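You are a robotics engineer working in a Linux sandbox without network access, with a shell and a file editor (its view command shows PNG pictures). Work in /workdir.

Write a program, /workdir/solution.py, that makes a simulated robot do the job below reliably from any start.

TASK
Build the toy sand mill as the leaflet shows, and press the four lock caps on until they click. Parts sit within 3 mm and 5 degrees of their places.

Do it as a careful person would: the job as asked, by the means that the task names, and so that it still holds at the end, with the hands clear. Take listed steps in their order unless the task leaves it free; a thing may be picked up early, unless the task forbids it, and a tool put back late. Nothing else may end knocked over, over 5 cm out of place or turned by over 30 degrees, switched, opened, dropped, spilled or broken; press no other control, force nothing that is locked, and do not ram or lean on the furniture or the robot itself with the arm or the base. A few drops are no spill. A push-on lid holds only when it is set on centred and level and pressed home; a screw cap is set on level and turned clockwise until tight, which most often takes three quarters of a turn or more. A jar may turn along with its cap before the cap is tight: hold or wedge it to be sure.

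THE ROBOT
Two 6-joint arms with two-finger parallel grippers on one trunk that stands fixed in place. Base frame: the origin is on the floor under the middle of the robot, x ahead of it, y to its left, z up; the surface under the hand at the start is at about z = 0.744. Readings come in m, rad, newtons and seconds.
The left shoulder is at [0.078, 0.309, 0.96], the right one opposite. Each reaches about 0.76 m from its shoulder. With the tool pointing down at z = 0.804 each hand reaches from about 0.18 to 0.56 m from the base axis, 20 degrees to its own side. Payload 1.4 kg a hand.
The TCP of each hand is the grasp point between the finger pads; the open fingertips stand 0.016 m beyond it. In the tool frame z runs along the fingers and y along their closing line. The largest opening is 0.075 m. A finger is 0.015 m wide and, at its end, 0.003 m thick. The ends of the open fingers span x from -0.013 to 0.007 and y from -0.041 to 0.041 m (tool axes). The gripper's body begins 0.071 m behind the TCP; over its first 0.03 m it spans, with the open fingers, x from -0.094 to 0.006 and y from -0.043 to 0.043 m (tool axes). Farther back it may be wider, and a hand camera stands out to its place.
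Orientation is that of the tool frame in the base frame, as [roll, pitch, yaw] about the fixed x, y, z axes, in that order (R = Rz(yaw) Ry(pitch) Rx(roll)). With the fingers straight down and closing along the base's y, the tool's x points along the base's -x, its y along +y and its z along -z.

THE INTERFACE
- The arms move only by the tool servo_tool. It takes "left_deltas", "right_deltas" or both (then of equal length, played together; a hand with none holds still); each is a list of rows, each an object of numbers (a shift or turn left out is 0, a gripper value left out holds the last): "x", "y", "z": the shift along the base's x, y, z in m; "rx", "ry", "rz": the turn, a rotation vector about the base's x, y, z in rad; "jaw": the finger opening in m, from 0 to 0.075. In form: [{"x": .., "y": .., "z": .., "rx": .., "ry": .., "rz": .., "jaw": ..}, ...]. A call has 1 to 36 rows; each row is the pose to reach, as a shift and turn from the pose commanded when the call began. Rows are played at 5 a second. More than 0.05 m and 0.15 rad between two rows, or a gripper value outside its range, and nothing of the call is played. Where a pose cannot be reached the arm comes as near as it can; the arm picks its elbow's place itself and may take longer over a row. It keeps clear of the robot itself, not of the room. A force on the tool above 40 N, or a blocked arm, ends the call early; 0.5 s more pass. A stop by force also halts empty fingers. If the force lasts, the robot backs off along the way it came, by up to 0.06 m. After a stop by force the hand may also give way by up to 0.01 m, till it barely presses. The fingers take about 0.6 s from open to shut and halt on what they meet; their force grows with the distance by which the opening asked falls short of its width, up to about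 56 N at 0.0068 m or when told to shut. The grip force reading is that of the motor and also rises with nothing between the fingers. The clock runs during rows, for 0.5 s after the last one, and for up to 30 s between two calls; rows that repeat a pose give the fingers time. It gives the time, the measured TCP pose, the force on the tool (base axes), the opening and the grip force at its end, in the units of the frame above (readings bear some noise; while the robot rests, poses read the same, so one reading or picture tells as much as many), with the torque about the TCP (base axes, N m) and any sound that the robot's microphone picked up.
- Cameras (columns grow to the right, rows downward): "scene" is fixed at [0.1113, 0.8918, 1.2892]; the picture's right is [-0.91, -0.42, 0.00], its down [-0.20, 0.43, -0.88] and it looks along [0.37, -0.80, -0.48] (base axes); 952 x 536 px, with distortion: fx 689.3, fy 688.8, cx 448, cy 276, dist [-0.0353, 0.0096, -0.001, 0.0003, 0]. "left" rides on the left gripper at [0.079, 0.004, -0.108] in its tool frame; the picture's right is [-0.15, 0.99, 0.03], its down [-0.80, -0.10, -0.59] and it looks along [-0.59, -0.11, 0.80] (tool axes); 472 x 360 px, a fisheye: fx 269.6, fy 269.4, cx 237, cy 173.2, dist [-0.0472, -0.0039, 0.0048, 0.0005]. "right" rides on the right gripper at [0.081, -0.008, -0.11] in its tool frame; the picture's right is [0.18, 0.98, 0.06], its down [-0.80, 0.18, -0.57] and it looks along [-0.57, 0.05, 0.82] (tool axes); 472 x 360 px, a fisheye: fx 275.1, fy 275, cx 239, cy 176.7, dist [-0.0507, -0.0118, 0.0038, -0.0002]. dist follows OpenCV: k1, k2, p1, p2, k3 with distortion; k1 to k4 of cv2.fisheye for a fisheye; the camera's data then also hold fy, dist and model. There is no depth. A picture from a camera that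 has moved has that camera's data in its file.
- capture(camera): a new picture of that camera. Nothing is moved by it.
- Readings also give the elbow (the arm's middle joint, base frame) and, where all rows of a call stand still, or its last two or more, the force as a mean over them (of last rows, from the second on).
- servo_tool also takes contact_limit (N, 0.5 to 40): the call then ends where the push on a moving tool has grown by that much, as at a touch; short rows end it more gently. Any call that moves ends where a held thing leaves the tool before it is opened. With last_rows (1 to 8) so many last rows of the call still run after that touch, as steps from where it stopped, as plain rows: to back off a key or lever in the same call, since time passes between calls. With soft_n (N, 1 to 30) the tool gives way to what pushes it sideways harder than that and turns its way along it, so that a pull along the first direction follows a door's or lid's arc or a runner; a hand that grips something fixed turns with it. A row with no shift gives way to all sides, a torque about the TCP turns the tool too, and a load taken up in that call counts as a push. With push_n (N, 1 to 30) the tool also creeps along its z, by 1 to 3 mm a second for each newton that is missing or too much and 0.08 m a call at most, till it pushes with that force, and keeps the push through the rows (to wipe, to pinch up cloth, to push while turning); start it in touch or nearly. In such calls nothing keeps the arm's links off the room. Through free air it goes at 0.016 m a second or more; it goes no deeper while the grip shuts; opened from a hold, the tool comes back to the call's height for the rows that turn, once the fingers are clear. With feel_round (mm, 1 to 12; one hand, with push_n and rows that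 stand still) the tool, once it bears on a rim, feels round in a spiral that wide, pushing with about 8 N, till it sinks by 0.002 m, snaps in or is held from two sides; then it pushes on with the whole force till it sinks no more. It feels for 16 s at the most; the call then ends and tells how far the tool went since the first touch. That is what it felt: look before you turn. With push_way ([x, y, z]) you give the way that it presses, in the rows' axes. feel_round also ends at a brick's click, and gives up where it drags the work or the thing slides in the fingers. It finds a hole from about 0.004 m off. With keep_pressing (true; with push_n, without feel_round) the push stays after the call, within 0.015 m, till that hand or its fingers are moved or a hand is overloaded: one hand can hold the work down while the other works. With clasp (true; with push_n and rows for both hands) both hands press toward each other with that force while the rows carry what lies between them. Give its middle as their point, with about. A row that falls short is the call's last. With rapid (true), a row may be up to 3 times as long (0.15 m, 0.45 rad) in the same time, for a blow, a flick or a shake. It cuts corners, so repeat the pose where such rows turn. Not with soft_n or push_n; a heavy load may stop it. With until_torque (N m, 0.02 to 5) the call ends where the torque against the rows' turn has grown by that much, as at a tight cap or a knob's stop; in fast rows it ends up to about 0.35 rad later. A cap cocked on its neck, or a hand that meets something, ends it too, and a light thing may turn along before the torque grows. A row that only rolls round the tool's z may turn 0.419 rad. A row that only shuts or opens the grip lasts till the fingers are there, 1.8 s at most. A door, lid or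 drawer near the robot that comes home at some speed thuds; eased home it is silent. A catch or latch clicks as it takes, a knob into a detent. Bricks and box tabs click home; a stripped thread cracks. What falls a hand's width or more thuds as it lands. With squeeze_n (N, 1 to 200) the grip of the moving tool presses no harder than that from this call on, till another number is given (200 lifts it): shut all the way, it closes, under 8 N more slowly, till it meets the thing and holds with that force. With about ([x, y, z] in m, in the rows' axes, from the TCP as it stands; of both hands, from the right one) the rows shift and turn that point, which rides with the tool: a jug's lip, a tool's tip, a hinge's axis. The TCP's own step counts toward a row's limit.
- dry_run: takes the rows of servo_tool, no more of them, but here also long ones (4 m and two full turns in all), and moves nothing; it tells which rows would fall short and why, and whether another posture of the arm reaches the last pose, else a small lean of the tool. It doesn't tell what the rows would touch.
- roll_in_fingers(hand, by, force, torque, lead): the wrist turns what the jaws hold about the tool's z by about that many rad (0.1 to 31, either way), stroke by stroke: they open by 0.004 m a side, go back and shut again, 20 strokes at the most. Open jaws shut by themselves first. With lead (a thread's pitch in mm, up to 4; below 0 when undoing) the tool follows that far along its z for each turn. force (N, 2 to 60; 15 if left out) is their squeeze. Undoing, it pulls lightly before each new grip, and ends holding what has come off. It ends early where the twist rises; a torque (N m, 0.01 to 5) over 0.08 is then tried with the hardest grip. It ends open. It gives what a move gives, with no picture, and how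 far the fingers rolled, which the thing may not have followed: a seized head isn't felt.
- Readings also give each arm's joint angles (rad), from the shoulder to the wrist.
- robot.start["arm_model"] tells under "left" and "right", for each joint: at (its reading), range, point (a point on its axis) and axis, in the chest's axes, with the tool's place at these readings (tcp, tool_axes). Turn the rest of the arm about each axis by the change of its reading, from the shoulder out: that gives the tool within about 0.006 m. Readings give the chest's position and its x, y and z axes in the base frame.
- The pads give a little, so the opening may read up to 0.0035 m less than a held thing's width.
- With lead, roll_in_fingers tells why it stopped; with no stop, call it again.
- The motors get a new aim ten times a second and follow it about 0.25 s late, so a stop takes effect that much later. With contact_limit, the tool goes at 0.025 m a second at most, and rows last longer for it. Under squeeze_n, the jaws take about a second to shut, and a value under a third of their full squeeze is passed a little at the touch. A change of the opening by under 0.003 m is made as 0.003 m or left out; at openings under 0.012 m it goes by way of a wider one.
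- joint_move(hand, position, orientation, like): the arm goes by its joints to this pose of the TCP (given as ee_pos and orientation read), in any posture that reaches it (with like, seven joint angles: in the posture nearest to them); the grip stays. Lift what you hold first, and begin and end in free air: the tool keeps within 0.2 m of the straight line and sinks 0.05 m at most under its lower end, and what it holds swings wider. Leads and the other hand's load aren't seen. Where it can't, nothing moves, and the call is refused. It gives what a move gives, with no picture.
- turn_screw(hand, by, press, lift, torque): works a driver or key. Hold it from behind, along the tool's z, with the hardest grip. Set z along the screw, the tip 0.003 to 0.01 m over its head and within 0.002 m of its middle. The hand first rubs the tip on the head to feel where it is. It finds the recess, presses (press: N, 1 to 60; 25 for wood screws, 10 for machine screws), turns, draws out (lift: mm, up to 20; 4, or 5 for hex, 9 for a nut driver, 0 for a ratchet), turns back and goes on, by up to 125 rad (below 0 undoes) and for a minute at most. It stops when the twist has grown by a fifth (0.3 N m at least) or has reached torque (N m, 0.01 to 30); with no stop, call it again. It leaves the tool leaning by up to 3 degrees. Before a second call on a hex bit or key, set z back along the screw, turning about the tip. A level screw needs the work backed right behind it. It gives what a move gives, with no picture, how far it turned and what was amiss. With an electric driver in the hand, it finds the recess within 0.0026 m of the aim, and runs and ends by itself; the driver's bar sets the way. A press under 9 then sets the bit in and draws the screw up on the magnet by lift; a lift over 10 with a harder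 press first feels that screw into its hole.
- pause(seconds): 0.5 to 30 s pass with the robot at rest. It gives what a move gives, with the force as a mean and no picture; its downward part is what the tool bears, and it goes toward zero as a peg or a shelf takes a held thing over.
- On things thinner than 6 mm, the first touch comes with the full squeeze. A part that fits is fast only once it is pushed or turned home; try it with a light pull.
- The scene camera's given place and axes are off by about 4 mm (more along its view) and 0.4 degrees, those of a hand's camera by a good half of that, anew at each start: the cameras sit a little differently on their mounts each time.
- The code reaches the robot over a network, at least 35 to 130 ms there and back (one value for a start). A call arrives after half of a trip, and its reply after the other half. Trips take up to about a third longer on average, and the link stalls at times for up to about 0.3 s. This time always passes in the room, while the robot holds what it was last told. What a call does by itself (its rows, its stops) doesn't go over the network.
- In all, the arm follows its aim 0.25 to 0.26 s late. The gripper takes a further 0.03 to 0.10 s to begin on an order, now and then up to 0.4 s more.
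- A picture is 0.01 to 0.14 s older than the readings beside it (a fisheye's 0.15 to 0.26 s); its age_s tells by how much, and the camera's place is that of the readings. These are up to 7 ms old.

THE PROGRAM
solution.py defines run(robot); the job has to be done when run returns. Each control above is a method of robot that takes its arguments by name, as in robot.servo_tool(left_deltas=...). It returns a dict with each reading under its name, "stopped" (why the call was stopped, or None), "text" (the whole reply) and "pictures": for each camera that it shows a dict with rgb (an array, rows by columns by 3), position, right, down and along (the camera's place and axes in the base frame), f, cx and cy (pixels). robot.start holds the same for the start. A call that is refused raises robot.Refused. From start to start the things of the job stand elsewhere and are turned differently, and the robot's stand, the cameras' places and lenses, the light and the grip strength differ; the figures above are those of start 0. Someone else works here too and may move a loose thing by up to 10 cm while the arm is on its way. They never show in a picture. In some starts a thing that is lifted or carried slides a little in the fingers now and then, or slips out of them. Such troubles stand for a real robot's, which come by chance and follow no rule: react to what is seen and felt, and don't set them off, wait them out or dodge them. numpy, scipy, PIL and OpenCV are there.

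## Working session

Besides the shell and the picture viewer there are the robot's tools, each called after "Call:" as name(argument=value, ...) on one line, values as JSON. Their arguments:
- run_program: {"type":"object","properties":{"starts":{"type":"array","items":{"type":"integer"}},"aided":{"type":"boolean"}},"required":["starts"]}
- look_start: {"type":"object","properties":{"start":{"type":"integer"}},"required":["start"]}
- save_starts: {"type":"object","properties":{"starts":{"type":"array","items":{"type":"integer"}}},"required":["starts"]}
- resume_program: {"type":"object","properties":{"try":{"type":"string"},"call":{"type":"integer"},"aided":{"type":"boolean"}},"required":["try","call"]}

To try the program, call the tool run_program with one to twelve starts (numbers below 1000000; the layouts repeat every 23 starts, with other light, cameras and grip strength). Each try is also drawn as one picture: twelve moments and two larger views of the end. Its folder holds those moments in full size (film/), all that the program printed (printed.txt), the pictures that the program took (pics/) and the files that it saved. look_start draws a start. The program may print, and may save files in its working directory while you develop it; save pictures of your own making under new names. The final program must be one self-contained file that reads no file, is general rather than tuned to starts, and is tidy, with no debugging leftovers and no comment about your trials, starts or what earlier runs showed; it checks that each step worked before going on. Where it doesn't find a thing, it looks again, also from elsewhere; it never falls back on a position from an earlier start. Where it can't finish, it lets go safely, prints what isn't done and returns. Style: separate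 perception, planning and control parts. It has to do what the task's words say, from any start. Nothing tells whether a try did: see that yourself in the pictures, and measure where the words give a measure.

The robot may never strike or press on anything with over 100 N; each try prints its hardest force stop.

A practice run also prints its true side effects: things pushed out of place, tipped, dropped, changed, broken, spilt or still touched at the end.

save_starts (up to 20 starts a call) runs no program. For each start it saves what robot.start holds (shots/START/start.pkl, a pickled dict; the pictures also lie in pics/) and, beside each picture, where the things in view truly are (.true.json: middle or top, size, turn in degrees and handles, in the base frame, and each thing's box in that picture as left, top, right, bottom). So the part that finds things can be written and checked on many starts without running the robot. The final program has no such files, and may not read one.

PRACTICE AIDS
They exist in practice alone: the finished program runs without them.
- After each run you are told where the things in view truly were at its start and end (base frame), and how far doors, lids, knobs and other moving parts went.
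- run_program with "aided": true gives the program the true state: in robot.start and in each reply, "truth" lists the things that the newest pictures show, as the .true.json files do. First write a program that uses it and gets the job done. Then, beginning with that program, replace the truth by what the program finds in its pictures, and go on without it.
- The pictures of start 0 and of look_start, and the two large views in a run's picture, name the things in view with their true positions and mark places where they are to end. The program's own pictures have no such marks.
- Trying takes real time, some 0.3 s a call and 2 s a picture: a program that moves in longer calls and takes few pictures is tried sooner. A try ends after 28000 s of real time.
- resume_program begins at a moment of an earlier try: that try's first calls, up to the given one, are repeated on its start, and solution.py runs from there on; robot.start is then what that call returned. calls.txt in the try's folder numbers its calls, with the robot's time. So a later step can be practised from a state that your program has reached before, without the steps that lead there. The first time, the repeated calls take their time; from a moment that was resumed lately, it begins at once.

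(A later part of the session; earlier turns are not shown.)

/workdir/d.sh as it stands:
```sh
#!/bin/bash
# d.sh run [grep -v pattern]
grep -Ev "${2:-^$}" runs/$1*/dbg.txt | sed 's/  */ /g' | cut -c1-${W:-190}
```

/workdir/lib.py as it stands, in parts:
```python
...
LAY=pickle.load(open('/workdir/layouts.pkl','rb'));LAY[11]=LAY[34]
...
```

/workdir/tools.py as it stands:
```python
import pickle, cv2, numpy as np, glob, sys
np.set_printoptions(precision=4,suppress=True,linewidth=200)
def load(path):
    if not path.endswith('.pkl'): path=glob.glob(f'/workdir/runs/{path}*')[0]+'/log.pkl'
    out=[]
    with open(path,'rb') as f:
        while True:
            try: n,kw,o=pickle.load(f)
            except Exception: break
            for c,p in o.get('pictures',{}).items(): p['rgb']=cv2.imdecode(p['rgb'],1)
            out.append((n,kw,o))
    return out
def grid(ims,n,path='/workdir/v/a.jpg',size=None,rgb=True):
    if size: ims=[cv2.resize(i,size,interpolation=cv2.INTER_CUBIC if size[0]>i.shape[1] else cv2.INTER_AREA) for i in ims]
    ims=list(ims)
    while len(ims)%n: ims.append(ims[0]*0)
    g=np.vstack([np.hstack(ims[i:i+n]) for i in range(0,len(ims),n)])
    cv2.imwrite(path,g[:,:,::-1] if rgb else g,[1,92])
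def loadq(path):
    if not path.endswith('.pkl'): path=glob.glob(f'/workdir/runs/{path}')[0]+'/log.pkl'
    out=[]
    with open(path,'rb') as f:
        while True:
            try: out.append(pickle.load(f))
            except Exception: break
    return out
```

View /workdir/start0/pics/000_scene.png

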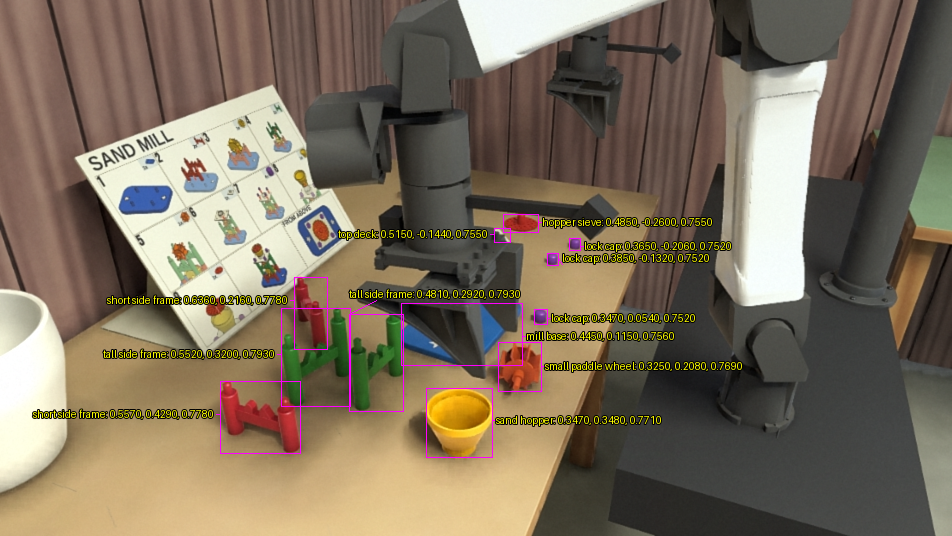

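```bash
cd /workdir && ./d.sh 009_start6 'settle' | tail -230 | cut -c1-170
```

```text
 pic 125 scene cap 8/1.00 base 50/0.98 tall 37/0.92
 pic 126 right cap 28/1.00 base 26/1.00 tall 4/0.75
 pic 127 scene cap 8/0.88 base 50/0.98 tall 34/0.94
 seen [ 0.3 -0. 1. -9.8 14.8 32.8]
 in [-0.1 0.1 -1.4 -2.5 3.8 87. ] [ 0.3 -1.3 0.2]
 push 6 [-0.4 0.1 -0.8 -3.4 3.2 88. ] [2.1 1.2 4.5]
 push 14 [-0.5 -0.3 -0.4 -3.4 4.3 87.2] [ 0.2 -0.5 6. ]
 !! 313 ['heard: snap']
 push 22 [-0.9 0.1 0.8 -1.2 3.1 87.8] [-3.2 -2.7 3.2]
 push 30 [-0.8 -0.1 1. -0.3 3.6 87.2] [-1.7 -0.3 6.2]
 push 36 [-1. 0.3 1.2 -0. 3.2 88.1] [-0.7 0.6 9. ]
 pic 128 right cap 36/1.00 base 20/1.00 tall 0/0.00
 pic 129 scene cap 12/1.00 base 50/0.98 tall 30/0.93
 RESULT [ 0.1 0.6 -0.3 1.3 -6.2 -84.9] [0.5 0.4]
 TRUTH [ 39. 35.6 164.4] z [156.5 172.2] yaw 19.0 tilt 0 base [0.378, 0.051, 0.762] -69.0
MOVE cap right tilt 20 width 18 final cost 0.5 [ 407. -161. 752.1] -> [334.5 71.2 910.5] call 319 wall 767 cpu 31
 pic 130 right cap 35/1.00
 pic 131 right cap 43/1.00
 seen [ 0.3 -0.9 -0.8 -0.3 1.2 -1.8]
 gap 16.8 of 18.5
 pic 132 right cap 29/1.00
 pic 133 scene cap 6/0.83
 in hand [ 0.4 -0.1 -0.6 -0.3 -14.1 1.3] gap 16.8
 pic 134 right cap 29/1.00 base 47/1.00 tall 89/0.94
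 pic 135 scene cap 9/0.78 base 50/0.98 tall 76/0.96
 pic 136 right cap 29/1.00 base 54/1.00 tall 128/0.94
 pic 137 scene cap 9/0.89 base 50/0.98 tall 74/0.98
 seen [ 0.2 -0.4 -0.3 -10.7 3.4 3.1]
 in [ 0.2 0.4 -2.2 8. -5.8 -5.7] [-1.8 -1. -0.2]
 push 6 [ 0.7 0.4 -0.5 9.4 -7.2 -5.2] [0.3 0.8 5.2]
 push 14 [ 0.6 0.2 -0.2 9.6 -6.4 -6.5] [1.4 1.3 6.4]
 !! 337 ['heard: snap']
 push 22 [ 0.6 0.4 1. 10.1 -7.8 -6.5] [-0.1 -0.5 7.4]
 push 30 [ 0.5 0.4 1.3 10.3 -7.9 -6.5] [-0.3 -0.7 8.2]
 push 36 [ 0.8 0.4 1.5 10.8 -7.5 -6.1] [0.9 1. 9.9]
 pic 138 right cap 35/1.00 base 54/1.00 tall 76/0.93
 pic 139 scene cap 12/1.00 base 50/0.98 tall 70/0.97
 RESULT [-28.7 72.1 -0.2 -10.3 3.7 4.4] [0.5 0.6]
 TRUTH [-37.4 -34.2 164.4] z [156.5 172.3] yaw 13.0 tilt 0 base [0.378, 0.051, 0.762] -69.0
MOVE hopper left tilt 20 width 2 final cost 0.0 [ 336.9 -117.8 752.3] -> [380.9 48.5 915. ] call 343 wall 853 cpu 33
 pic 140 left hopper 105/0.92
 pic 141 left hopper 115/0.71
 seen [ 0.7 -0.6 -0.9 -1.4 -3.3 3.3]
 gap 2.3 of 2.2
 pic 142 left hopper 111/0.82
 pic 143 scene hopper 39/0.97
 in hand [ 0.3 -0.7 -1.2 8.9 23.3 -0.4] gap 2.0
 pic 144 left hopper 111/0.75 base 19/0.95 deck 85/0.99
 pic 145 scene hopper 45/0.97 base 67/0.99 deck 46/0.94
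 pic 146 left hopper 111/0.66 base 21/0.95 deck 89/1.00
 pic 147 scene hopper 45/0.84 base 67/0.99 deck 46/0.94
 seen [-1.3 -0. -0.3 -1. -7.6 9.9]
 pic 148 left hopper 111/0.68 base 21/0.95 deck 91/0.99
 pic 149 scene hopper 45/0.80 base 67/0.99 deck 46/0.94
 seen [ -0.3 0.3 -0.1 1.5 -12.8 -0.8]
 in [ 0.4 -0.6 -2.4 -19.4 -32.2 1. ] [-1.1 0.9 -1. ]
 push 3 [ 1.8 -1. 0.8 -22.5 -39.7 0.3] [ 0.8 -0.3 -0.3]
 pic 150 left hopper 104/0.82 base 19/0.95 deck 64/0.98
 pic 151 scene hopper 40/0.93 base 67/1.00 deck 50/0.91
 RESULT [ -1.3 1.1 -4.2 6.7 4.2 -14.8] [2.5 0.5]
 TRUTH [ -0.9 0.4 184.1] z [156.6 210.7] yaw 35.0 tilt 0 base [0.378, 0.051, 0.762] -69.0
SETBACK the sand hopper doesn't sit right
MOVE hopper left tilt 20 width 2 final cost 0.0 [379.5 49.3 912.2] -> [380. 48.8 914.6] call 370 wall 912 cpu 35
 pic 152 left hopper 103/0.79
 pic 153 left hopper 102/0.75
 seen [-0.4 -0.7 -2. 0.6 1.2 3.8]
 gap 2.3 of 2.2
 pic 154 left hopper 113/0.71
 pic 155 scene hopper 45/0.96
 in hand [ 0.7 -0.7 0. 11.3 25.7 8.8] gap 2.0
 pic 156 left hopper 112/0.76 base 18/0.94 deck 83/1.00
 pic 157 scene hopper 44/0.91 base 67/1.00 deck 49/0.95
 pic 158 left hopper 112/0.69 base 22/0.91 deck 91/1.00
 pic 159 scene hopper 44/0.75 base 67/1.00 deck 49/0.95
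 seen [ -0.1 -0.3 0.6 0.8 -10. -2.3]
 in [ 0.2 -0.6 0.5 -24.1 -34.4 35.9] [-2.3 2.1 -1.3]
 push 3 [ 0.1 -1.2 1.3 -26.9 -36.6 35.2] [-0.7 1.3 -1.3]
 pic 160 left hopper 105/0.84 base 18/1.00 deck 64/0.97
 pic 161 scene hopper 40/0.92 base 67/1.00 deck 49/0.91
 RESULT [ -1.4 1.1 -4.4 8.3 4. -43.5] [2.8 0.5]
 TRUTH [ -1.3 -0.6 184.2] z [156.6 210.8] yaw 33.0 tilt 0 base [0.378, 0.051, 0.762] -69.0
SETBACK the sand hopper doesn't sit right
MOVE hopper left tilt 20 width 2 final cost 0.0 [379.3 49.3 912. ] -> [379.8 48.6 914.7] call 396 wall 971 cpu 37
 pic 162 left hopper 103/0.79
 pic 163 left hopper 102/0.73
 seen [-1.5 -0.7 -2. -2.5 3.6 -6. ]
 gap 2.0 of 2.2
 pic 164 left hopper 112/0.76
 pic 165 scene hopper 45/0.93
 in hand [-0.5 -0.4 0.3 5.7 4.3 3.7] gap 2.0
 pic 166 left hopper 111/0.79 base 19/1.00 deck 85/1.00
 pic 167 scene hopper 44/0.89 base 67/1.00 deck 48/0.93
 pic 168 left hopper 110/0.64 base 25/1.00 deck 91/0.99
 pic 169 scene hopper 44/0.86 base 67/1.00 deck 49/0.95
 seen [ -0.3 0.1 2.6 1.4 -9.5 -24.4]
 in [ 0.2 -1.1 -0. -18. -28.9 -24.7] [-2.3 2.1 -0.8]
 push 3 [ 1. -1.7 2.2 -22.6 -35.7 -24.9] [ 0.9 -1.6 0.3]
 pic 170 left hopper 105/0.78 base 22/1.00 deck 68/0.99
 pic 171 scene hopper 39/0.90 base 67/1.00 deck 50/0.93
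 RESULT [-1.2 1.2 -4.5 12.8 -2.4 24.3] [2.9 0.7]
 TRUTH [ -1.3 -0.6 184.2] z [156.6 210.8] yaw 38.0 tilt 0 base [0.378, 0.051, 0.762] -69.0
SETBACK the sand hopper doesn't sit right
MOVE hopper left tilt 20 width 2 final cost 0.0 [379.5 49.2 912. ] -> [379.8 48.4 914.7] call 420 wall 1018 cpu 38
 pic 172 left hopper 103/0.83
 pic 173 left hopper 102/0.75
 seen [-1.3 -0.8 -2.3 -1.3 5.6 -5.5]
 gap 1.7 of 2.2
 pic 174 left hopper 115/0.76
 pic 175 scene hopper 46/0.95
 in hand [ 3.9 -2.7 -0. 43.3 60.5 -19.2] gap 1.7
 pic 176 left hopper 116/0.77 base 16/1.00 deck 76/0.99
 pic 177 scene hopper 45/0.91 base 67/1.00 deck 50/0.96
 pic 178 left hopper 116/0.76 base 18/1.00 deck 85/1.00
 pic 179 scene hopper 45/0.82 base 67/1.00 deck 50/0.95
 seen [ 0.2 0.3 -1. 12.6 -8.3 10.2]
 in [ 0.1 0.2 -2.2 -12.6 -31.3 50. ] [-1.6 1.2 -0.1]
 push 3 [ 2.4 -0.7 2.1 -16.3 -39.9 51. ] [ 0.9 1.2 -1.1]
 pic 180 left hopper 105/0.80 base 16/1.00 deck 57/0.96
 pic 181 scene hopper 40/0.93 base 67/1.00 deck 50/0.91
 RESULT [ -2.4 0.7 -4.3 9.3 11.2 -54.2] [3. 0.8]
 TRUTH [ -1.3 -0.6 184.3] z [156.7 210.9] yaw 35.0 tilt 0 base [0.378, 0.051, 0.762] -69.0
SETBACK the sand hopper doesn't sit right
MOVE hopper left tilt 20 width 2 final cost 0.0 [378.1 48.9 912.1] -> [379.4 48.3 914.7] call 444 wall 1067 cpu 40
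 pic 182 left hopper 103/0.83
 pic 183 left hopper 101/0.69
 seen [ 0.5 0.7 -1.6 3.7 0.3 10.5]
 gap 1.0 of 2.2
 pic 184 left hopper 116/0.80
 pic 185 scene hopper 45/0.97
 in hand [ 2.1 -1.8 0.6 20.3 5.2 -24.4] gap 1.0
 pic 186 left hopper 115/0.80 base 18/0.94 deck 79/1.00
 pic 187 scene hopper 45/0.89 base 67/1.00 deck 50/0.99
 pic 188 left hopper 115/0.74 base 19/1.00 deck 83/1.00
 pic 189 scene hopper 45/0.58 base 67/1.00 deck 50/0.97
 seen [ -1.5 0.6 -0.9 7.7 -2.9 -12.8]
 pic 190 left hopper 116/0.66 base 20/1.00 deck 86/1.00
 pic 191 scene hopper 46/0.80 base 67/1.00 deck 50/0.96
 seen [ 0.8 0.2 1. 12.7 -11.7 -65.9]
 in [ 0.1 -0.7 1.6 -21.2 -34.5 -12.3] [-1.8 1.1 -0.4]
 push 3 [ 0.4 -0.7 2.1 -20.9 -37.6 -12.6] [-1.1 1.4 -0.4]
 pic 192 left hopper 105/0.82 base 18/1.00 deck 61/0.98
 pic 193 scene hopper 40/0.97 base 67/1.00 deck 50/0.96
 RESULT [-0.4 0.3 -4.3 13. -3.4 13.3] [2.9 0.8]
 TRUTH [ 0. 0. 184.3] z [156.7 210.9] yaw 41.0 tilt 0 base [0.378, 0.051, 0.762] -69.0
SETBACK the sand hopper doesn't sit right
MOVE hopper left tilt 20 width 2 final cost 0.0 [380.1 48.3 912.2] -> [379.2 47.7 914.9] call 469 wall 1112 cpu 42
 pic 194 left hopper 103/0.77
 pic 195 left hopper 100/0.73
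 seen [-0.4 1.5 -2.8 1.3 12.4 5.1]
 gap 1.0 of 2.2
 pic 196 left hopper 115/0.73
 pic 197 scene hopper 45/0.95
 in hand [ 1.4 -0.6 0.6 7.4 6.3 -11.1] gap 1.0
 pic 198 left hopper 113/0.78 base 18/1.00 deck 80/0.99
 pic 199 scene hopper 45/0.92 base 67/0.99 deck 50/0.99
 pic 200 left hopper 113/0.73 base 21/1.00 deck 88/1.00
 pic 201 scene hopper 44/0.82 base 67/0.99 deck 50/0.99
 seen [ -0.5 0.6 -1. 5.3 -3.1 -22.1]
 in [ -0.2 -0.6 -3.7 -14.6 -22.1 -23.8] [-0.7 1.7 -0.1]
 push 3 [ 1.8 -1.5 2.4 -17.5 -29. -21.6] [ 0.9 0. -0.6]
 pic 202 left hopper 105/0.83 base 19/1.00 deck 65/0.98
 pic 203 scene hopper 40/0.94 base 67/1.00 deck 50/0.90
 RESULT [-1.9 0.8 -4.3 8.2 6.5 18.1] [2.8 0.6]
 TRUTH [ -1.3 -0.6 184.4] z [156.8 211. ] yaw 41.0 tilt 0 base [0.378, 0.051, 0.762] -69.0
SETBACK the sand hopper doesn't sit right
MOVE hopper left tilt 20 width 2 final cost 0.0 [378.5 48.8 912.2] -> [379.1 48.1 914.8] call 493 wall 1159 cpu 43
 pic 204 left hopper 103/0.80
 pic 205 left hopper 100/0.73
 seen [ 1. -0.2 -1.8 4.4 3. 1.9]
 gap 1.0 of 2.2
 pic 206 left hopper 115/0.73
 pic 207 scene hopper 45/0.99
 in hand [ 1.7 -0.8 0.6 7.7 13.9 -8.2] gap 1.0
 pic 208 left hopper 114/0.77 base 18/0.94 deck 81/1.00
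 pic 209 scene hopper 45/0.87 base 67/1.00 deck 50/0.94
 pic 210 left hopper 114/0.75 base 20/1.00 deck 90/1.00
 pic 211 scene hopper 45/0.76 base 67/1.00 deck 50/0.94
 seen [-0.4 -0. 0.1 7.5 -6.3 3.8]
 in [ -0.3 -0.3 -2.2 -14.2 -25.9 27.6] [-2. 1.9 -1.4]
 push 3 [ 0.8 -2.2 1.5 -21.7 -33.2 24.9] [ 0.3 -0.6 -0.2]
 pic 212 left hopper 105/0.80 base 19/1.00 deck 64/1.00
 pic 213 scene hopper 39/0.94 base 67/1.00 deck 50/0.92
 RESULT [ -1.6 1.3 -4.5 14.9 -0.2 -27.5] [3. 0.9]
 TRUTH [ -1.3 -0.6 184.4] z [156.8 211. ] yaw 39.0 tilt 0 base [0.378, 0.051, 0.762] -69.0
SETBACK the sand hopper doesn't sit right
MOVE hopper left tilt 20 width 2 final cost 0.0 [378.6 49.2 912.1] -> [378.8 48.1 914.8] call 517 wall 1204 cpu 45
 pic 214 left hopper 103/0.83
 pic 215 left hopper 100/0.73
 seen [-0.5 -1.1 -2.1 -1.1 6.2 8.5]
 gap 1.3 of 2.2
 pic 216 left hopper 112/0.75
 pic 217 scene hopper 44/0.98
 in hand [ 0.6 -0.9 -0.6 10. 1.4 -8.4] gap 1.3
 pic 218 left hopper 111/0.78 base 19/1.00 deck 86/1.00
 pic 219 scene hopper 44/0.88 base 67/1.00 deck 50/0.95
 pic 220 left hopper 111/0.72 base 25/1.00 deck 92/1.00
 pic 221 scene hopper 45/0.82 base 67/1.00 deck 50/0.95
 seen [ 0.1 1. 1.2 11.1 -10.5 -51.8]
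 pic 222 left hopper 111/0.79 base 25/1.00 deck 92/0.99
 pic 223 scene hopper 45/0.76 base 67/1.00 deck 50/0.96
 seen [ -0.9 -0.2 1.2 7.7 -7.4 -60.3]
 in [ 0.1 -0.7 1.6 -19.3 -33.4 -37.3] [-2.2 2.4 -1.4]
 push 3 [ 0.1 -0.8 2.4 -19.4 -35.4 -39. ] [-0.3 0. 0. ]
 pic 224 left hopper 105/0.78 base 22/0.95 deck 67/0.99
 pic 225 scene hopper 39/0.99 base 67/0.99 deck 50/0.94
 RESULT [-0.8 -0.2 -4.7 10. 4.8 24.5] [3.2 0.6]
 TRUTH [ 0. 0. 184.4] z [156.8 211.1] yaw 42.0 tilt 0 base [0.378, 0.051, 0.762] -69.0
SETBACK the sand hopper doesn't sit right
MOVE hopper left tilt 20 width 2 final cost 0.0 [379.4 47.7 911.9] -> [379.1 47.6 915.1] call 545 wall 1257 cpu 47
 pic 226 left hopper 103/0.80
 pic 227 left hopper 98/0.77
 seen [ 0.2 -0. -0.9 3.8 6.6 6.4]
 gap 1.0 of 2.2
 pic 228 left hopper 116/0.79
 pic 229 scene hopper 45/1.00
 in hand [ 1.9 -1.1 1. 16.5 10.8 -3.4] gap 1.0
 pic 230 left hopper 115/0.79 base 18/1.00 deck 79/1.00
 pic 231 scene hopper 45/0.95 base 67/1.00 deck 50/0.95
 pic 232 left hopper 115/0.75 base 19/1.00 deck 87/1.00
 pic 233 scene hopper 45/0.83 base 67/0.99 deck 50/0.93
 seen [ -0.3 0.1 -0.4 9.5 -6. -16.5]
 in [ 0.5 -0.9 -0.5 -13.9 -30.4 -16.4] [-1.9 2. -0.2]
 push 3 [ 0.7 -1.6 2.2 -19.4 -36.1 -16.4] [-0.2 -1.4 0.5]
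 pic 234 left hopper 105/0.77 base 18/1.00 deck 62/0.98
 pic 235 scene hopper 39/0.97 base 67/0.99 deck 50/0.92
 RESULT [-1.5 -0. -4.5 -0.4 2.7 2.5] [2.9 0.2]
 TRUTH [ -0.4 -0.9 184.5] z [156.9 211.1] yaw 42.0 tilt 0 base [0.378, 0.051, 0.762] -69.0
SETBACK the sand hopper doesn't sit right
NOT DONE
END wall 1307 cpu 48
```

```bash
cd /workdir && python3 -c "
from lib import *
for t in LAY[6]:
    print({k:v for k,v in t.items() if k not in('box',)})
" | cut -c1-260; cat g.py gz.py; python3 g.py 009_start6 140 144 149 151
```

```text
{'name': 'mill base', 'centre': [0.379, 0.051, 0.762], 'size': [0.185, 0.129, 0.025], 'yaw': -69.0, 'tilt': 0, 'foot_top_z': [0.749, 0.775]}
{'name': 'short side frame', 'centre': [0.526, 0.27, 0.784], 'size': [0.098, 0.02, 0.07], 'yaw': 114.0, 'tilt': 0, 'foot_top_z': [0.749, 0.82]}
{'name': 'short side frame', 'centre': [0.441, 0.329, 0.784], 'size': [0.098, 0.02, 0.07], 'yaw': -109.0, 'tilt': 0, 'foot_top_z': [0.749, 0.82]}
{'name': 'big paddle wheel', 'centre': [0.229, 0.439, 0.784], 'size': [0.07, 0.092, 0.07], 'yaw': 34.0, 'tilt': 0, 'foot_top_z': [0.749, 0.819]}
{'name': 'tall side frame', 'centre': [0.567, 0.419, 0.799], 'size': [0.098, 0.02, 0.1], 'yaw': 38.0, 'tilt': 0, 'foot_top_z': [0.749, 0.849]}
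{'name': 'tall side frame', 'centre': [0.38, 0.272, 0.799], 'size': [0.098, 0.02, 0.1], 'yaw': 106.0, 'tilt': 0, 'foot_top_z': [0.749, 0.849]}
{'name': 'small paddle wheel', 'centre': [0.246, 0.329, 0.775], 'size': [0.052, 0.092, 0.052], 'yaw': 99.0, 'tilt': 0, 'foot_top_z': [0.749, 0.801]}
{'name': 'top deck', 'centre': [0.556, 0.006, 0.76], 'size': [0.105, 0.098, 0.021], 'yaw': 17.0, 'tilt': 0, 'foot_top_z': [0.749, 0.771]}
{'name': 'sand hopper', 'centre': [0.334, -0.116, 0.777], 'size': [0.074, 0.074, 0.055], 'yaw': 128.0, 'tilt': 0, 'foot_top_z': [0.749, 0.804]}
{'name': 'hopper sieve', 'centre': [0.361, -0.354, 0.761], 'size': [0.067, 0.067, 0.023], 'yaw': 140.0, 'tilt': 0, 'foot_top_z': [0.749, 0.773]}
{'name': 'lock cap', 'centre': [0.421, -0.087, 0.758], 'size': [0.019, 0.019, 0.017], 'yaw': -34.0, 'tilt': 0, 'foot_top_z': [0.749, 0.766]}
{'name': 'lock cap', 'centre': [0.405, -0.159, 0.758], 'size': [0.019, 0.019, 0.017], 'yaw': -109.0, 'tilt': 0, 'foot_top_z': [0.749, 0.766]}
{'name': 'lock cap', 'centre': [0.246, -0.083, 0.758], 'size': [0.019, 0.019, 0.017], 'yaw': 165.0, 'tilt': 0, 'foot_top_z': [0.749, 0.766]}
{'name': 'lock cap', 'centre': [0.265, 0.014, 0.758], 'size': [0.019, 0.019, 0.017], 'yaw': 178.0, 'tilt': 0, 'foot_top_z': [0.749, 0.766]}
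{'name': 'leaflet', 'centre': [0.731, 0.15, 0.882], 'size': [0.42, 0.193, 0.265], 'yaw': -85.0, 'tilt': 0, 'foot_top_z': [0.749, 1.015]}
from tools import *
d=glob.glob(f'/workdir/runs/{sys.argv[1]}')[0];ims=[cv2.imread(f'{d}/o/{int(n):03d}.jpg') for n in sys.argv[2:]]
n=len(ims);grid(ims,min(n,2 if n<=4 else 3 if n<=9 else 4),size=(944,720) if n<=2 else (755,576) if n<=4 else (590,450) if n<=9 else (472,360),rgb=False)
from tools import *
# cropped overlays: gc.py run n n n
d=glob.glob(f'/workdir/runs/{sys.argv[1]}')[0];ims=[cv2.imread(f'{d}/o/{int(n):03d}.jpg')[110:410,280:660] for n in sys.argv[2:]]
for im,n in zip(ims,sys.argv[2:]): cv2.putText(im,n,(5,20),0,0.6,(255,255,255),2)
grid(ims,min(len(ims),4),rgb=False)
```

View /workdir/v/a.jpg

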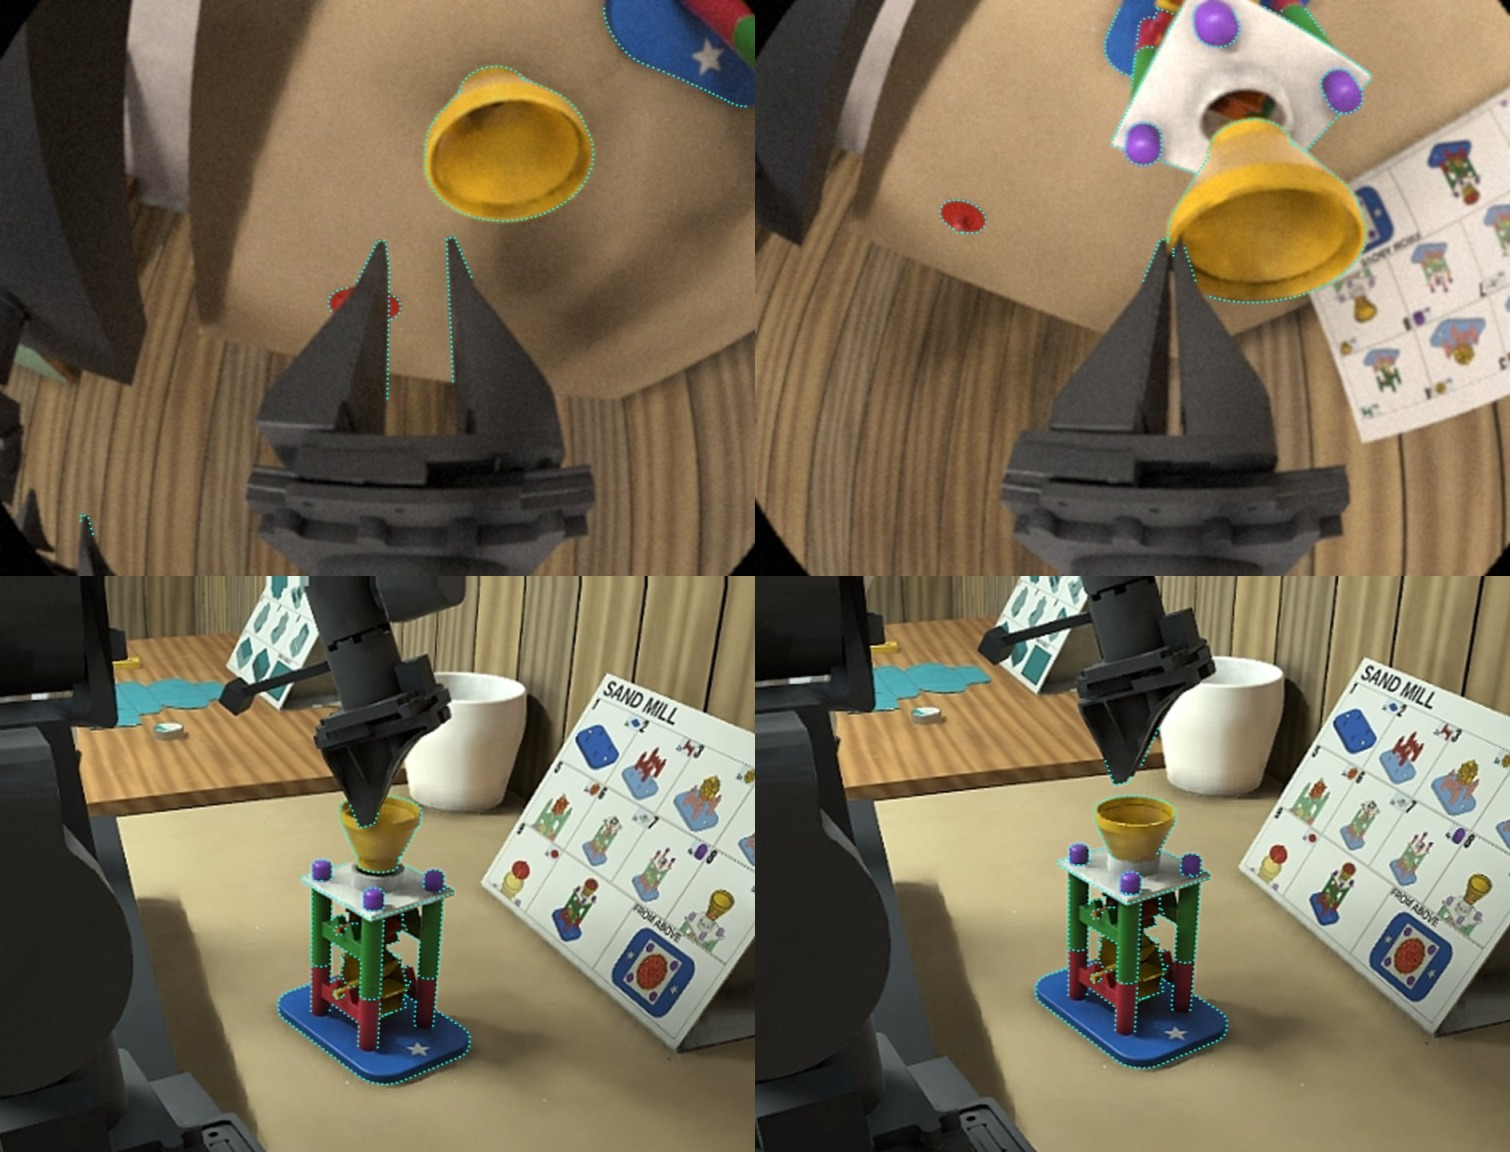

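```bash
cd /workdir && python3 -c "
from tools import *
d='runs/009_start6/o/'
a=cv2.imread(d+'144.jpg')[100:420,470:790];b=cv2.imread(d+'142.jpg')[100:420,470:790];c=cv2.imread(d+'143.jpg')[250:410,392:552];e=cv2.imread(d+'151.jpg')[250:410,392:552]
grid([a,b,c,e],2,size=(700,700),rgb=False)
"; ls; head -c 1500 cal.py
```

```text
__pycache__
bak
cal.pkl
cal.py
d.sh
dev.py
dims.json
ed.py
g.py
gz.py
kin.pkl
layouts.pkl
lib.py
mk.sh
o1
o2
o3
o4
pics
runs
shots
solution.py
src
start0
t1.py
t10.py
t11.py
t12.py
t13.py
t14.py
t15.py
t16.py
t17.py
t18.py
t19.py
t2.py
t20.py
t21.py
t22.py
t3.py
t4.py
t5.py
t6.py
t7.py
t8.py
t9.py
tools.py
v
from dev import *
import dev, time
from scipy import sparse
dev.LAM=float(os.environ.get('LAM',0.25)); dev.PIXOFF=float(os.environ.get('PIX',0))
def nominal(k):
    if k=='deck': return [0.03,0.03,0.2,1]
    if k not in HUES: return [0,0,0.3,-1]
    a=np.radians(HUES[k]);s=0.5 if k=='cap' else 0.68
    return [s*np.cos(a),s*np.sin(a),0.3 if k in('base','tall','cap','short','sieve') else 0.2,0]
def bodies(run,v):
    B=[(k,inverse(v['C'])@T,run['s']) for k,T in run['parts']]
    if v['cam']!='scene': B+=hand_bodies(run['M'][v['cam']],v['gap'])
    return B
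def measure(run,v,reach,kinds=None,spacing=3,learn=False):
    pic=Picture(v['p']);B=bodies(run,v)
    ol=Outline(pic,B,[i for i,b in enumerate(B) if kinds is None or b[0] in kinds],spacing)
    ol.keep((ol.body<14)|((ol.local[:,2]>-0.02)&((ol.local[:,2]>-0.008)|(ol.local[:,0]<-0.01))))
    tints=np.array([nominal(b[0]) for b in B])
    if learn and len(ol.body):
        c=chroma(pic.sample((ol.pixel-ol.normal*2.5)[None])[0])
        for i in set(ol.body):
            m=np.median(c[ol.body==i],0)
            if np.linalg.norm(m-tints[i,:2])<tints[i,2]*1.2: tints[i,:2]=m
    d,w=find_edges(pic,ol,tints[ol.body],np.full(len(ol.body),float(reach)))
    e=ol.pixel+ol.normal*d[:,None];r0=pic.rays(e)
    m=unit(np.cross(pic.rays(e+np.c_[-ol.normal[:,1],ol.normal[:,0]]*.5),r0))*pic.focal[0]/np.linalg.norm(ol.point,axis=1)[:,None]
    return pic,B,ol,d,w,m
def fit_cam(run,v,sched):
    for reach,kinds in sched:
        pic,B,ol,d,w,
```

View /workdir/v/a.jpg

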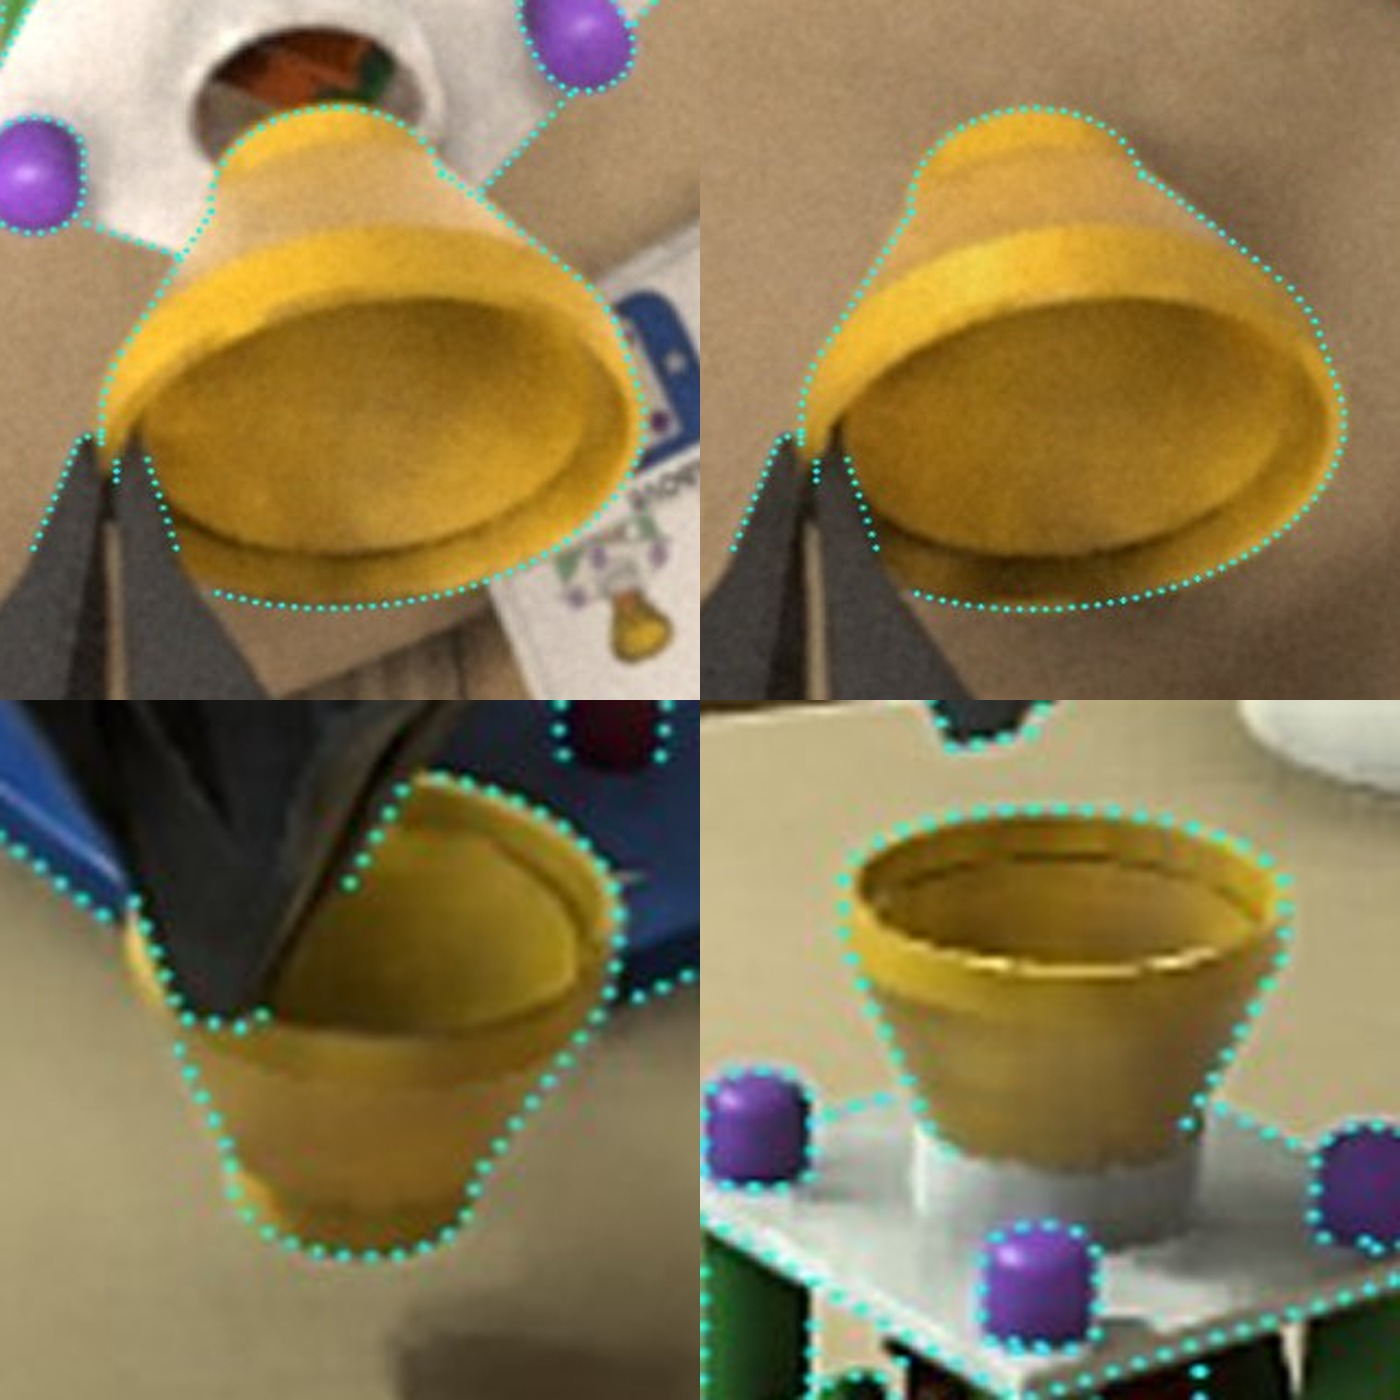

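```bash
cd /workdir && for r in 3 7; do ./d.sh 009_start$r 'settle' | grep -n "MOVE sieve" | head -3; done; ./d.sh 009_start7 'settle' | awk '/MOVE hopper/{f=1} f' | head -70 | cut -c1-170
```

```text
286:MOVE sieve left tilt 20 width 15 final cost 0.2 [ 357.9 -169.8 746.7] -> [444.1 318.3 944.6] call 359 wall 907 cpu 30
316:MOVE sieve left tilt 20 width 15 final cost 0.0 [442.2 318.8 950.9] -> [444. 318.4 944.1] call 397 wall 1007 cpu 35
MOVE hopper left tilt 20 width 2 final cost 0.2 [505. -21.9 746.6] -> [445. 318.3 902.7] call 303 wall 757 cpu 27
 pic 124 left hopper 101/0.97
 pic 125 left hopper 111/0.85
 seen [-0.9 -1.6 -2.3 0.1 1. -2.5]
 gap 5.0 of 2.1
 pic 126 left hopper 107/0.94
 pic 127 scene hopper 56/0.96
 in hand [ 2.5 -14.1 4.1 238.6 -8.2 -76.6] gap 4.7
 pic 128 left hopper 107/0.67 base 31/1.00 deck 99/1.00
 pic 129 scene hopper 42/0.95 base 67/1.00 deck 29/0.85
 pic 130 left hopper 106/0.55 base 34/1.00 deck 102/1.00
 pic 131 scene hopper 41/0.77 base 67/1.00 deck 29/0.86
 seen [ 0.3 0.7 1.2 14. -4. -1.1]
 in [ -0.1 0.3 -0.9 10.7 -9.9 -55.9] [-1.1 0.6 -0.2]
 push 3 [ 1. 1.2 1.2 13.4 -16. -55.2] [1.5 0.2 1. ]
 pic 132 left hopper 102/0.75 base 30/0.99 deck 54/0.98
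 pic 133 scene hopper 35/0.86 base 67/1.00 deck 29/0.80
 RESULT [-0.5 -1. -3.6 -3.7 -0.4 57. ] [2.6 0.2]
 TRUTH [ -1.3 0.6 183.5] z [155.8 210.1] yaw 54.0 tilt 0 base [0.445, 0.314, 0.759] 160.0
SETBACK the sand hopper doesn't sit right
MOVE hopper left tilt 20 width 2 final cost 0.0 [444.4 316.8 900.6] -> [445.1 318.2 902.7] call 331 wall 824 cpu 28
 pic 134 left hopper 101/0.73
 pic 135 left hopper 100/0.73
 seen [ 0.2 0.9 -1.2 3.4 -2.2 -2.2]
 gap 0.9 of 2.1
 pic 136 left hopper 109/0.79
 pic 137 scene hopper 42/0.96
 in hand [ 0.4 -1. 1.9 19.9 19.3 6.3] gap 0.9
 pic 138 left hopper 108/0.79 base 22/1.00 deck 76/1.00
 pic 139 scene hopper 42/0.81 base 67/1.00 deck 29/0.76
 pic 140 left hopper 107/0.71 base 25/1.00 deck 101/0.99
 pic 141 scene hopper 40/0.85 base 67/1.00 deck 29/0.74
 seen [ -0.5 -1.1 0.4 12.6 -4.7 -26.3]
 pic 142 left hopper 106/0.77 base 25/1.00 deck 101/1.00
 pic 143 scene hopper 40/0.82 base 67/1.00 deck 29/0.73
 seen [ -0.1 0.1 0.7 21.6 -4.6 -44.7]
 in [ 0.4 -1.4 -0.5 7.6 -38.8 -12. ] [-1.7 1.2 -0.9]
 push 3 [ 1.5 -1. 0.8 9.6 -42.7 -11.7] [ 1.3 -0.2 -0.1]
 pic 144 left hopper 101/0.82 base 22/1.00 deck 58/1.00
 pic 145 scene hopper 35/0.91 base 67/1.00 deck 29/0.83
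 RESULT [-1.3 0.7 -3.5 -5.8 10.3 10.2] [2.5 0.7]
 TRUTH [ -0. 0. 182.5] z [155.8 210.2] yaw 50.0 tilt 0 base [0.445, 0.314, 0.759] 160.0
MOVE sieve left tilt 20 width 15 final cost 0.2 [ 357.9 -169.8 746.7] -> [444.1 318.3 944.6] call 359 wall 907 cpu 30
 pic 146 left sieve 86/1.00
 pic 147 left sieve 83/1.00
 seen [-0.5 -4. 2.8 -6.9 -2.3 -7.4]
 gap 13.3 of 15.2
 pic 148 left sieve 85/1.00
 pic 149 scene sieve 51/0.85
 in hand [-0.4 -0.2 -0.3 5.1 5.5 0.4] gap 13.3
 pic 150 left sieve 85/1.00 base 2/1.00 hopper 66/0.67
 pic 151 scene sieve 25/0.00 base 67/1.00 hopper 34/0.90
 pic 152 left sieve 85/0.87 base 7/1.00 hopper 68/0.56
 pic 153 scene sieve 23/0.65 base 67/1.00 hopper 19/0.97
 seen [-0.5 0.3 4.6 23. -1.9 -0.4]
 pic 154 left sieve 85/0.91 base 6/1.00 hopper 65/0.57
 pic 155 scene sieve 24/0.69 base 67/1.00 hopper 19/0.93
 seen [-0.3 -0. 4.5 23.4 29.2 1.1]
 pic 156 left sieve 85/0.94 base 5/1.00 hopper 63/0.65
 pic 157 scene sieve 25/0.00 base 67/1.00 hopper 26/0.85
 seen [ 0.6 -0. -7.7 12.6 -21.7 -6.1]
 pic 158 left sieve 85/0.86 base 6/1.00 hopper 67/0.58
 pic 159 scene sieve 22/0.86 base 67/1.00 hopper 19/0.99
 seen [-0.1 0.4 4.8 32.1 -5.6 -9.4]
 in [ 0.2 0.1 0.2 31.1 -22.4 -2.8] [-2.1 -0.8 -0.3]
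 push 3 [ 0.7 0.1 2.4 32.2 -30.2 -4.1] [-1.3 1. -1.3]
 regain sieve
 pic 160 left sieve 74/0.84 base 1/1.00 hopper 100/0.81
 pic 161 scene sieve 27/0.00 base 67/1.00 hopper 19/0.98
 RESULT [ -2.7 1.6 2.9 1.5 38.6 -100.1] [7.1 2.2]
```

```bash
cd /workdir && ./d.sh 009_start7 'settle' | awk '/MOVE sieve/{f=1} f' | tail -42 | cut -c1-170; python3 -c "
from tools import *
d='runs/009_start7/o/'
ims=[cv2.imread(d+'%d.jpg'%n)[90:450,300:660] for n in (125,126,150,152,160)]+[cv2.imread(d+'%d.jpg'%n)[260:460,372:572] for n in (151,153,161)]
grid(ims,4,size=(470,470),rgb=False)
"
```

```text
 pic 167 scene sieve 27/0.00 base 67/1.00 hopper 34/0.91
 pic 168 left sieve 88/0.87 base 6/1.00 hopper 63/0.57
 pic 169 scene sieve 28/0.67 base 67/1.00 hopper 20/0.84
 seen [-0.6 0.7 4. 21.4 -5.5 3.7]
 pic 170 left sieve 86/0.93 base 6/1.00 hopper 63/0.61
 pic 171 scene sieve 26/0.00 base 67/1.00 hopper 21/0.80
 seen [-0.5 -0.3 -4.8 -6.7 12.4 17.1]
 pic 172 left sieve 86/0.91 base 7/1.00 hopper 63/0.63
 pic 173 scene sieve 21/0.90 base 67/1.00 hopper 20/0.84
 seen [ 0.1 0.3 4.8 27.1 -35.5 9.1]
 pic 174 left sieve 86/0.91 base 6/1.00 hopper 63/0.65
 pic 175 scene sieve 26/0.00 base 67/1.00 hopper 23/0.77
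 seen [ -0.8 -0.7 -6.5 -17.4 19.4 3.1]
 in [ 0. 0.2 -1.2 -5.6 -24.7 -103.3] [-1.6 1. -0.9]
 push 3 [ 0.2 0.1 -1.1 -4.7 -24.8 -103.2] [-0.7 0.2 -0.2]
 regain sieve
 pic 176 left sieve 87/0.64 base 19/1.00 hopper 92/0.84
 pic 177 scene sieve 29/0.00 base 67/1.00 hopper 22/0.93
SETBACK the hopper sieve isn't where it was
 pic 178 left sieve 0/0.00
 pic 179 scene sieve 0/0.00
 pic 180 left sieve 0/0.00
 pic 181 scene sieve 0/0.00
 pic 182 left sieve 0/0.00
 pic 183 left sieve 0/0.00
 pic 184 left sieve 0/0.00
 pic 185 left sieve 0/0.00
 pic 186 right sieve 0/0.00
 pic 187 right sieve 0/0.00
 pic 188 right sieve 0/0.00
 pic 189 left sieve 0/0.00
 pic 190 left sieve 0/0.00
 pic 191 left sieve 0/0.00
 pic 192 right sieve 0/0.00
 pic 193 right sieve 0/0.00
 pic 194 right sieve 0/0.00
 pic 195 right sieve 0/0.00
 pic 196 right sieve 0/0.00
 pic 197 right sieve 0/0.00
 searched [('sieve', False, array([443.3, 318.4, 944.6]), np.float64(1.0))]
NOT DONE
END wall 1214 cpu 58
```

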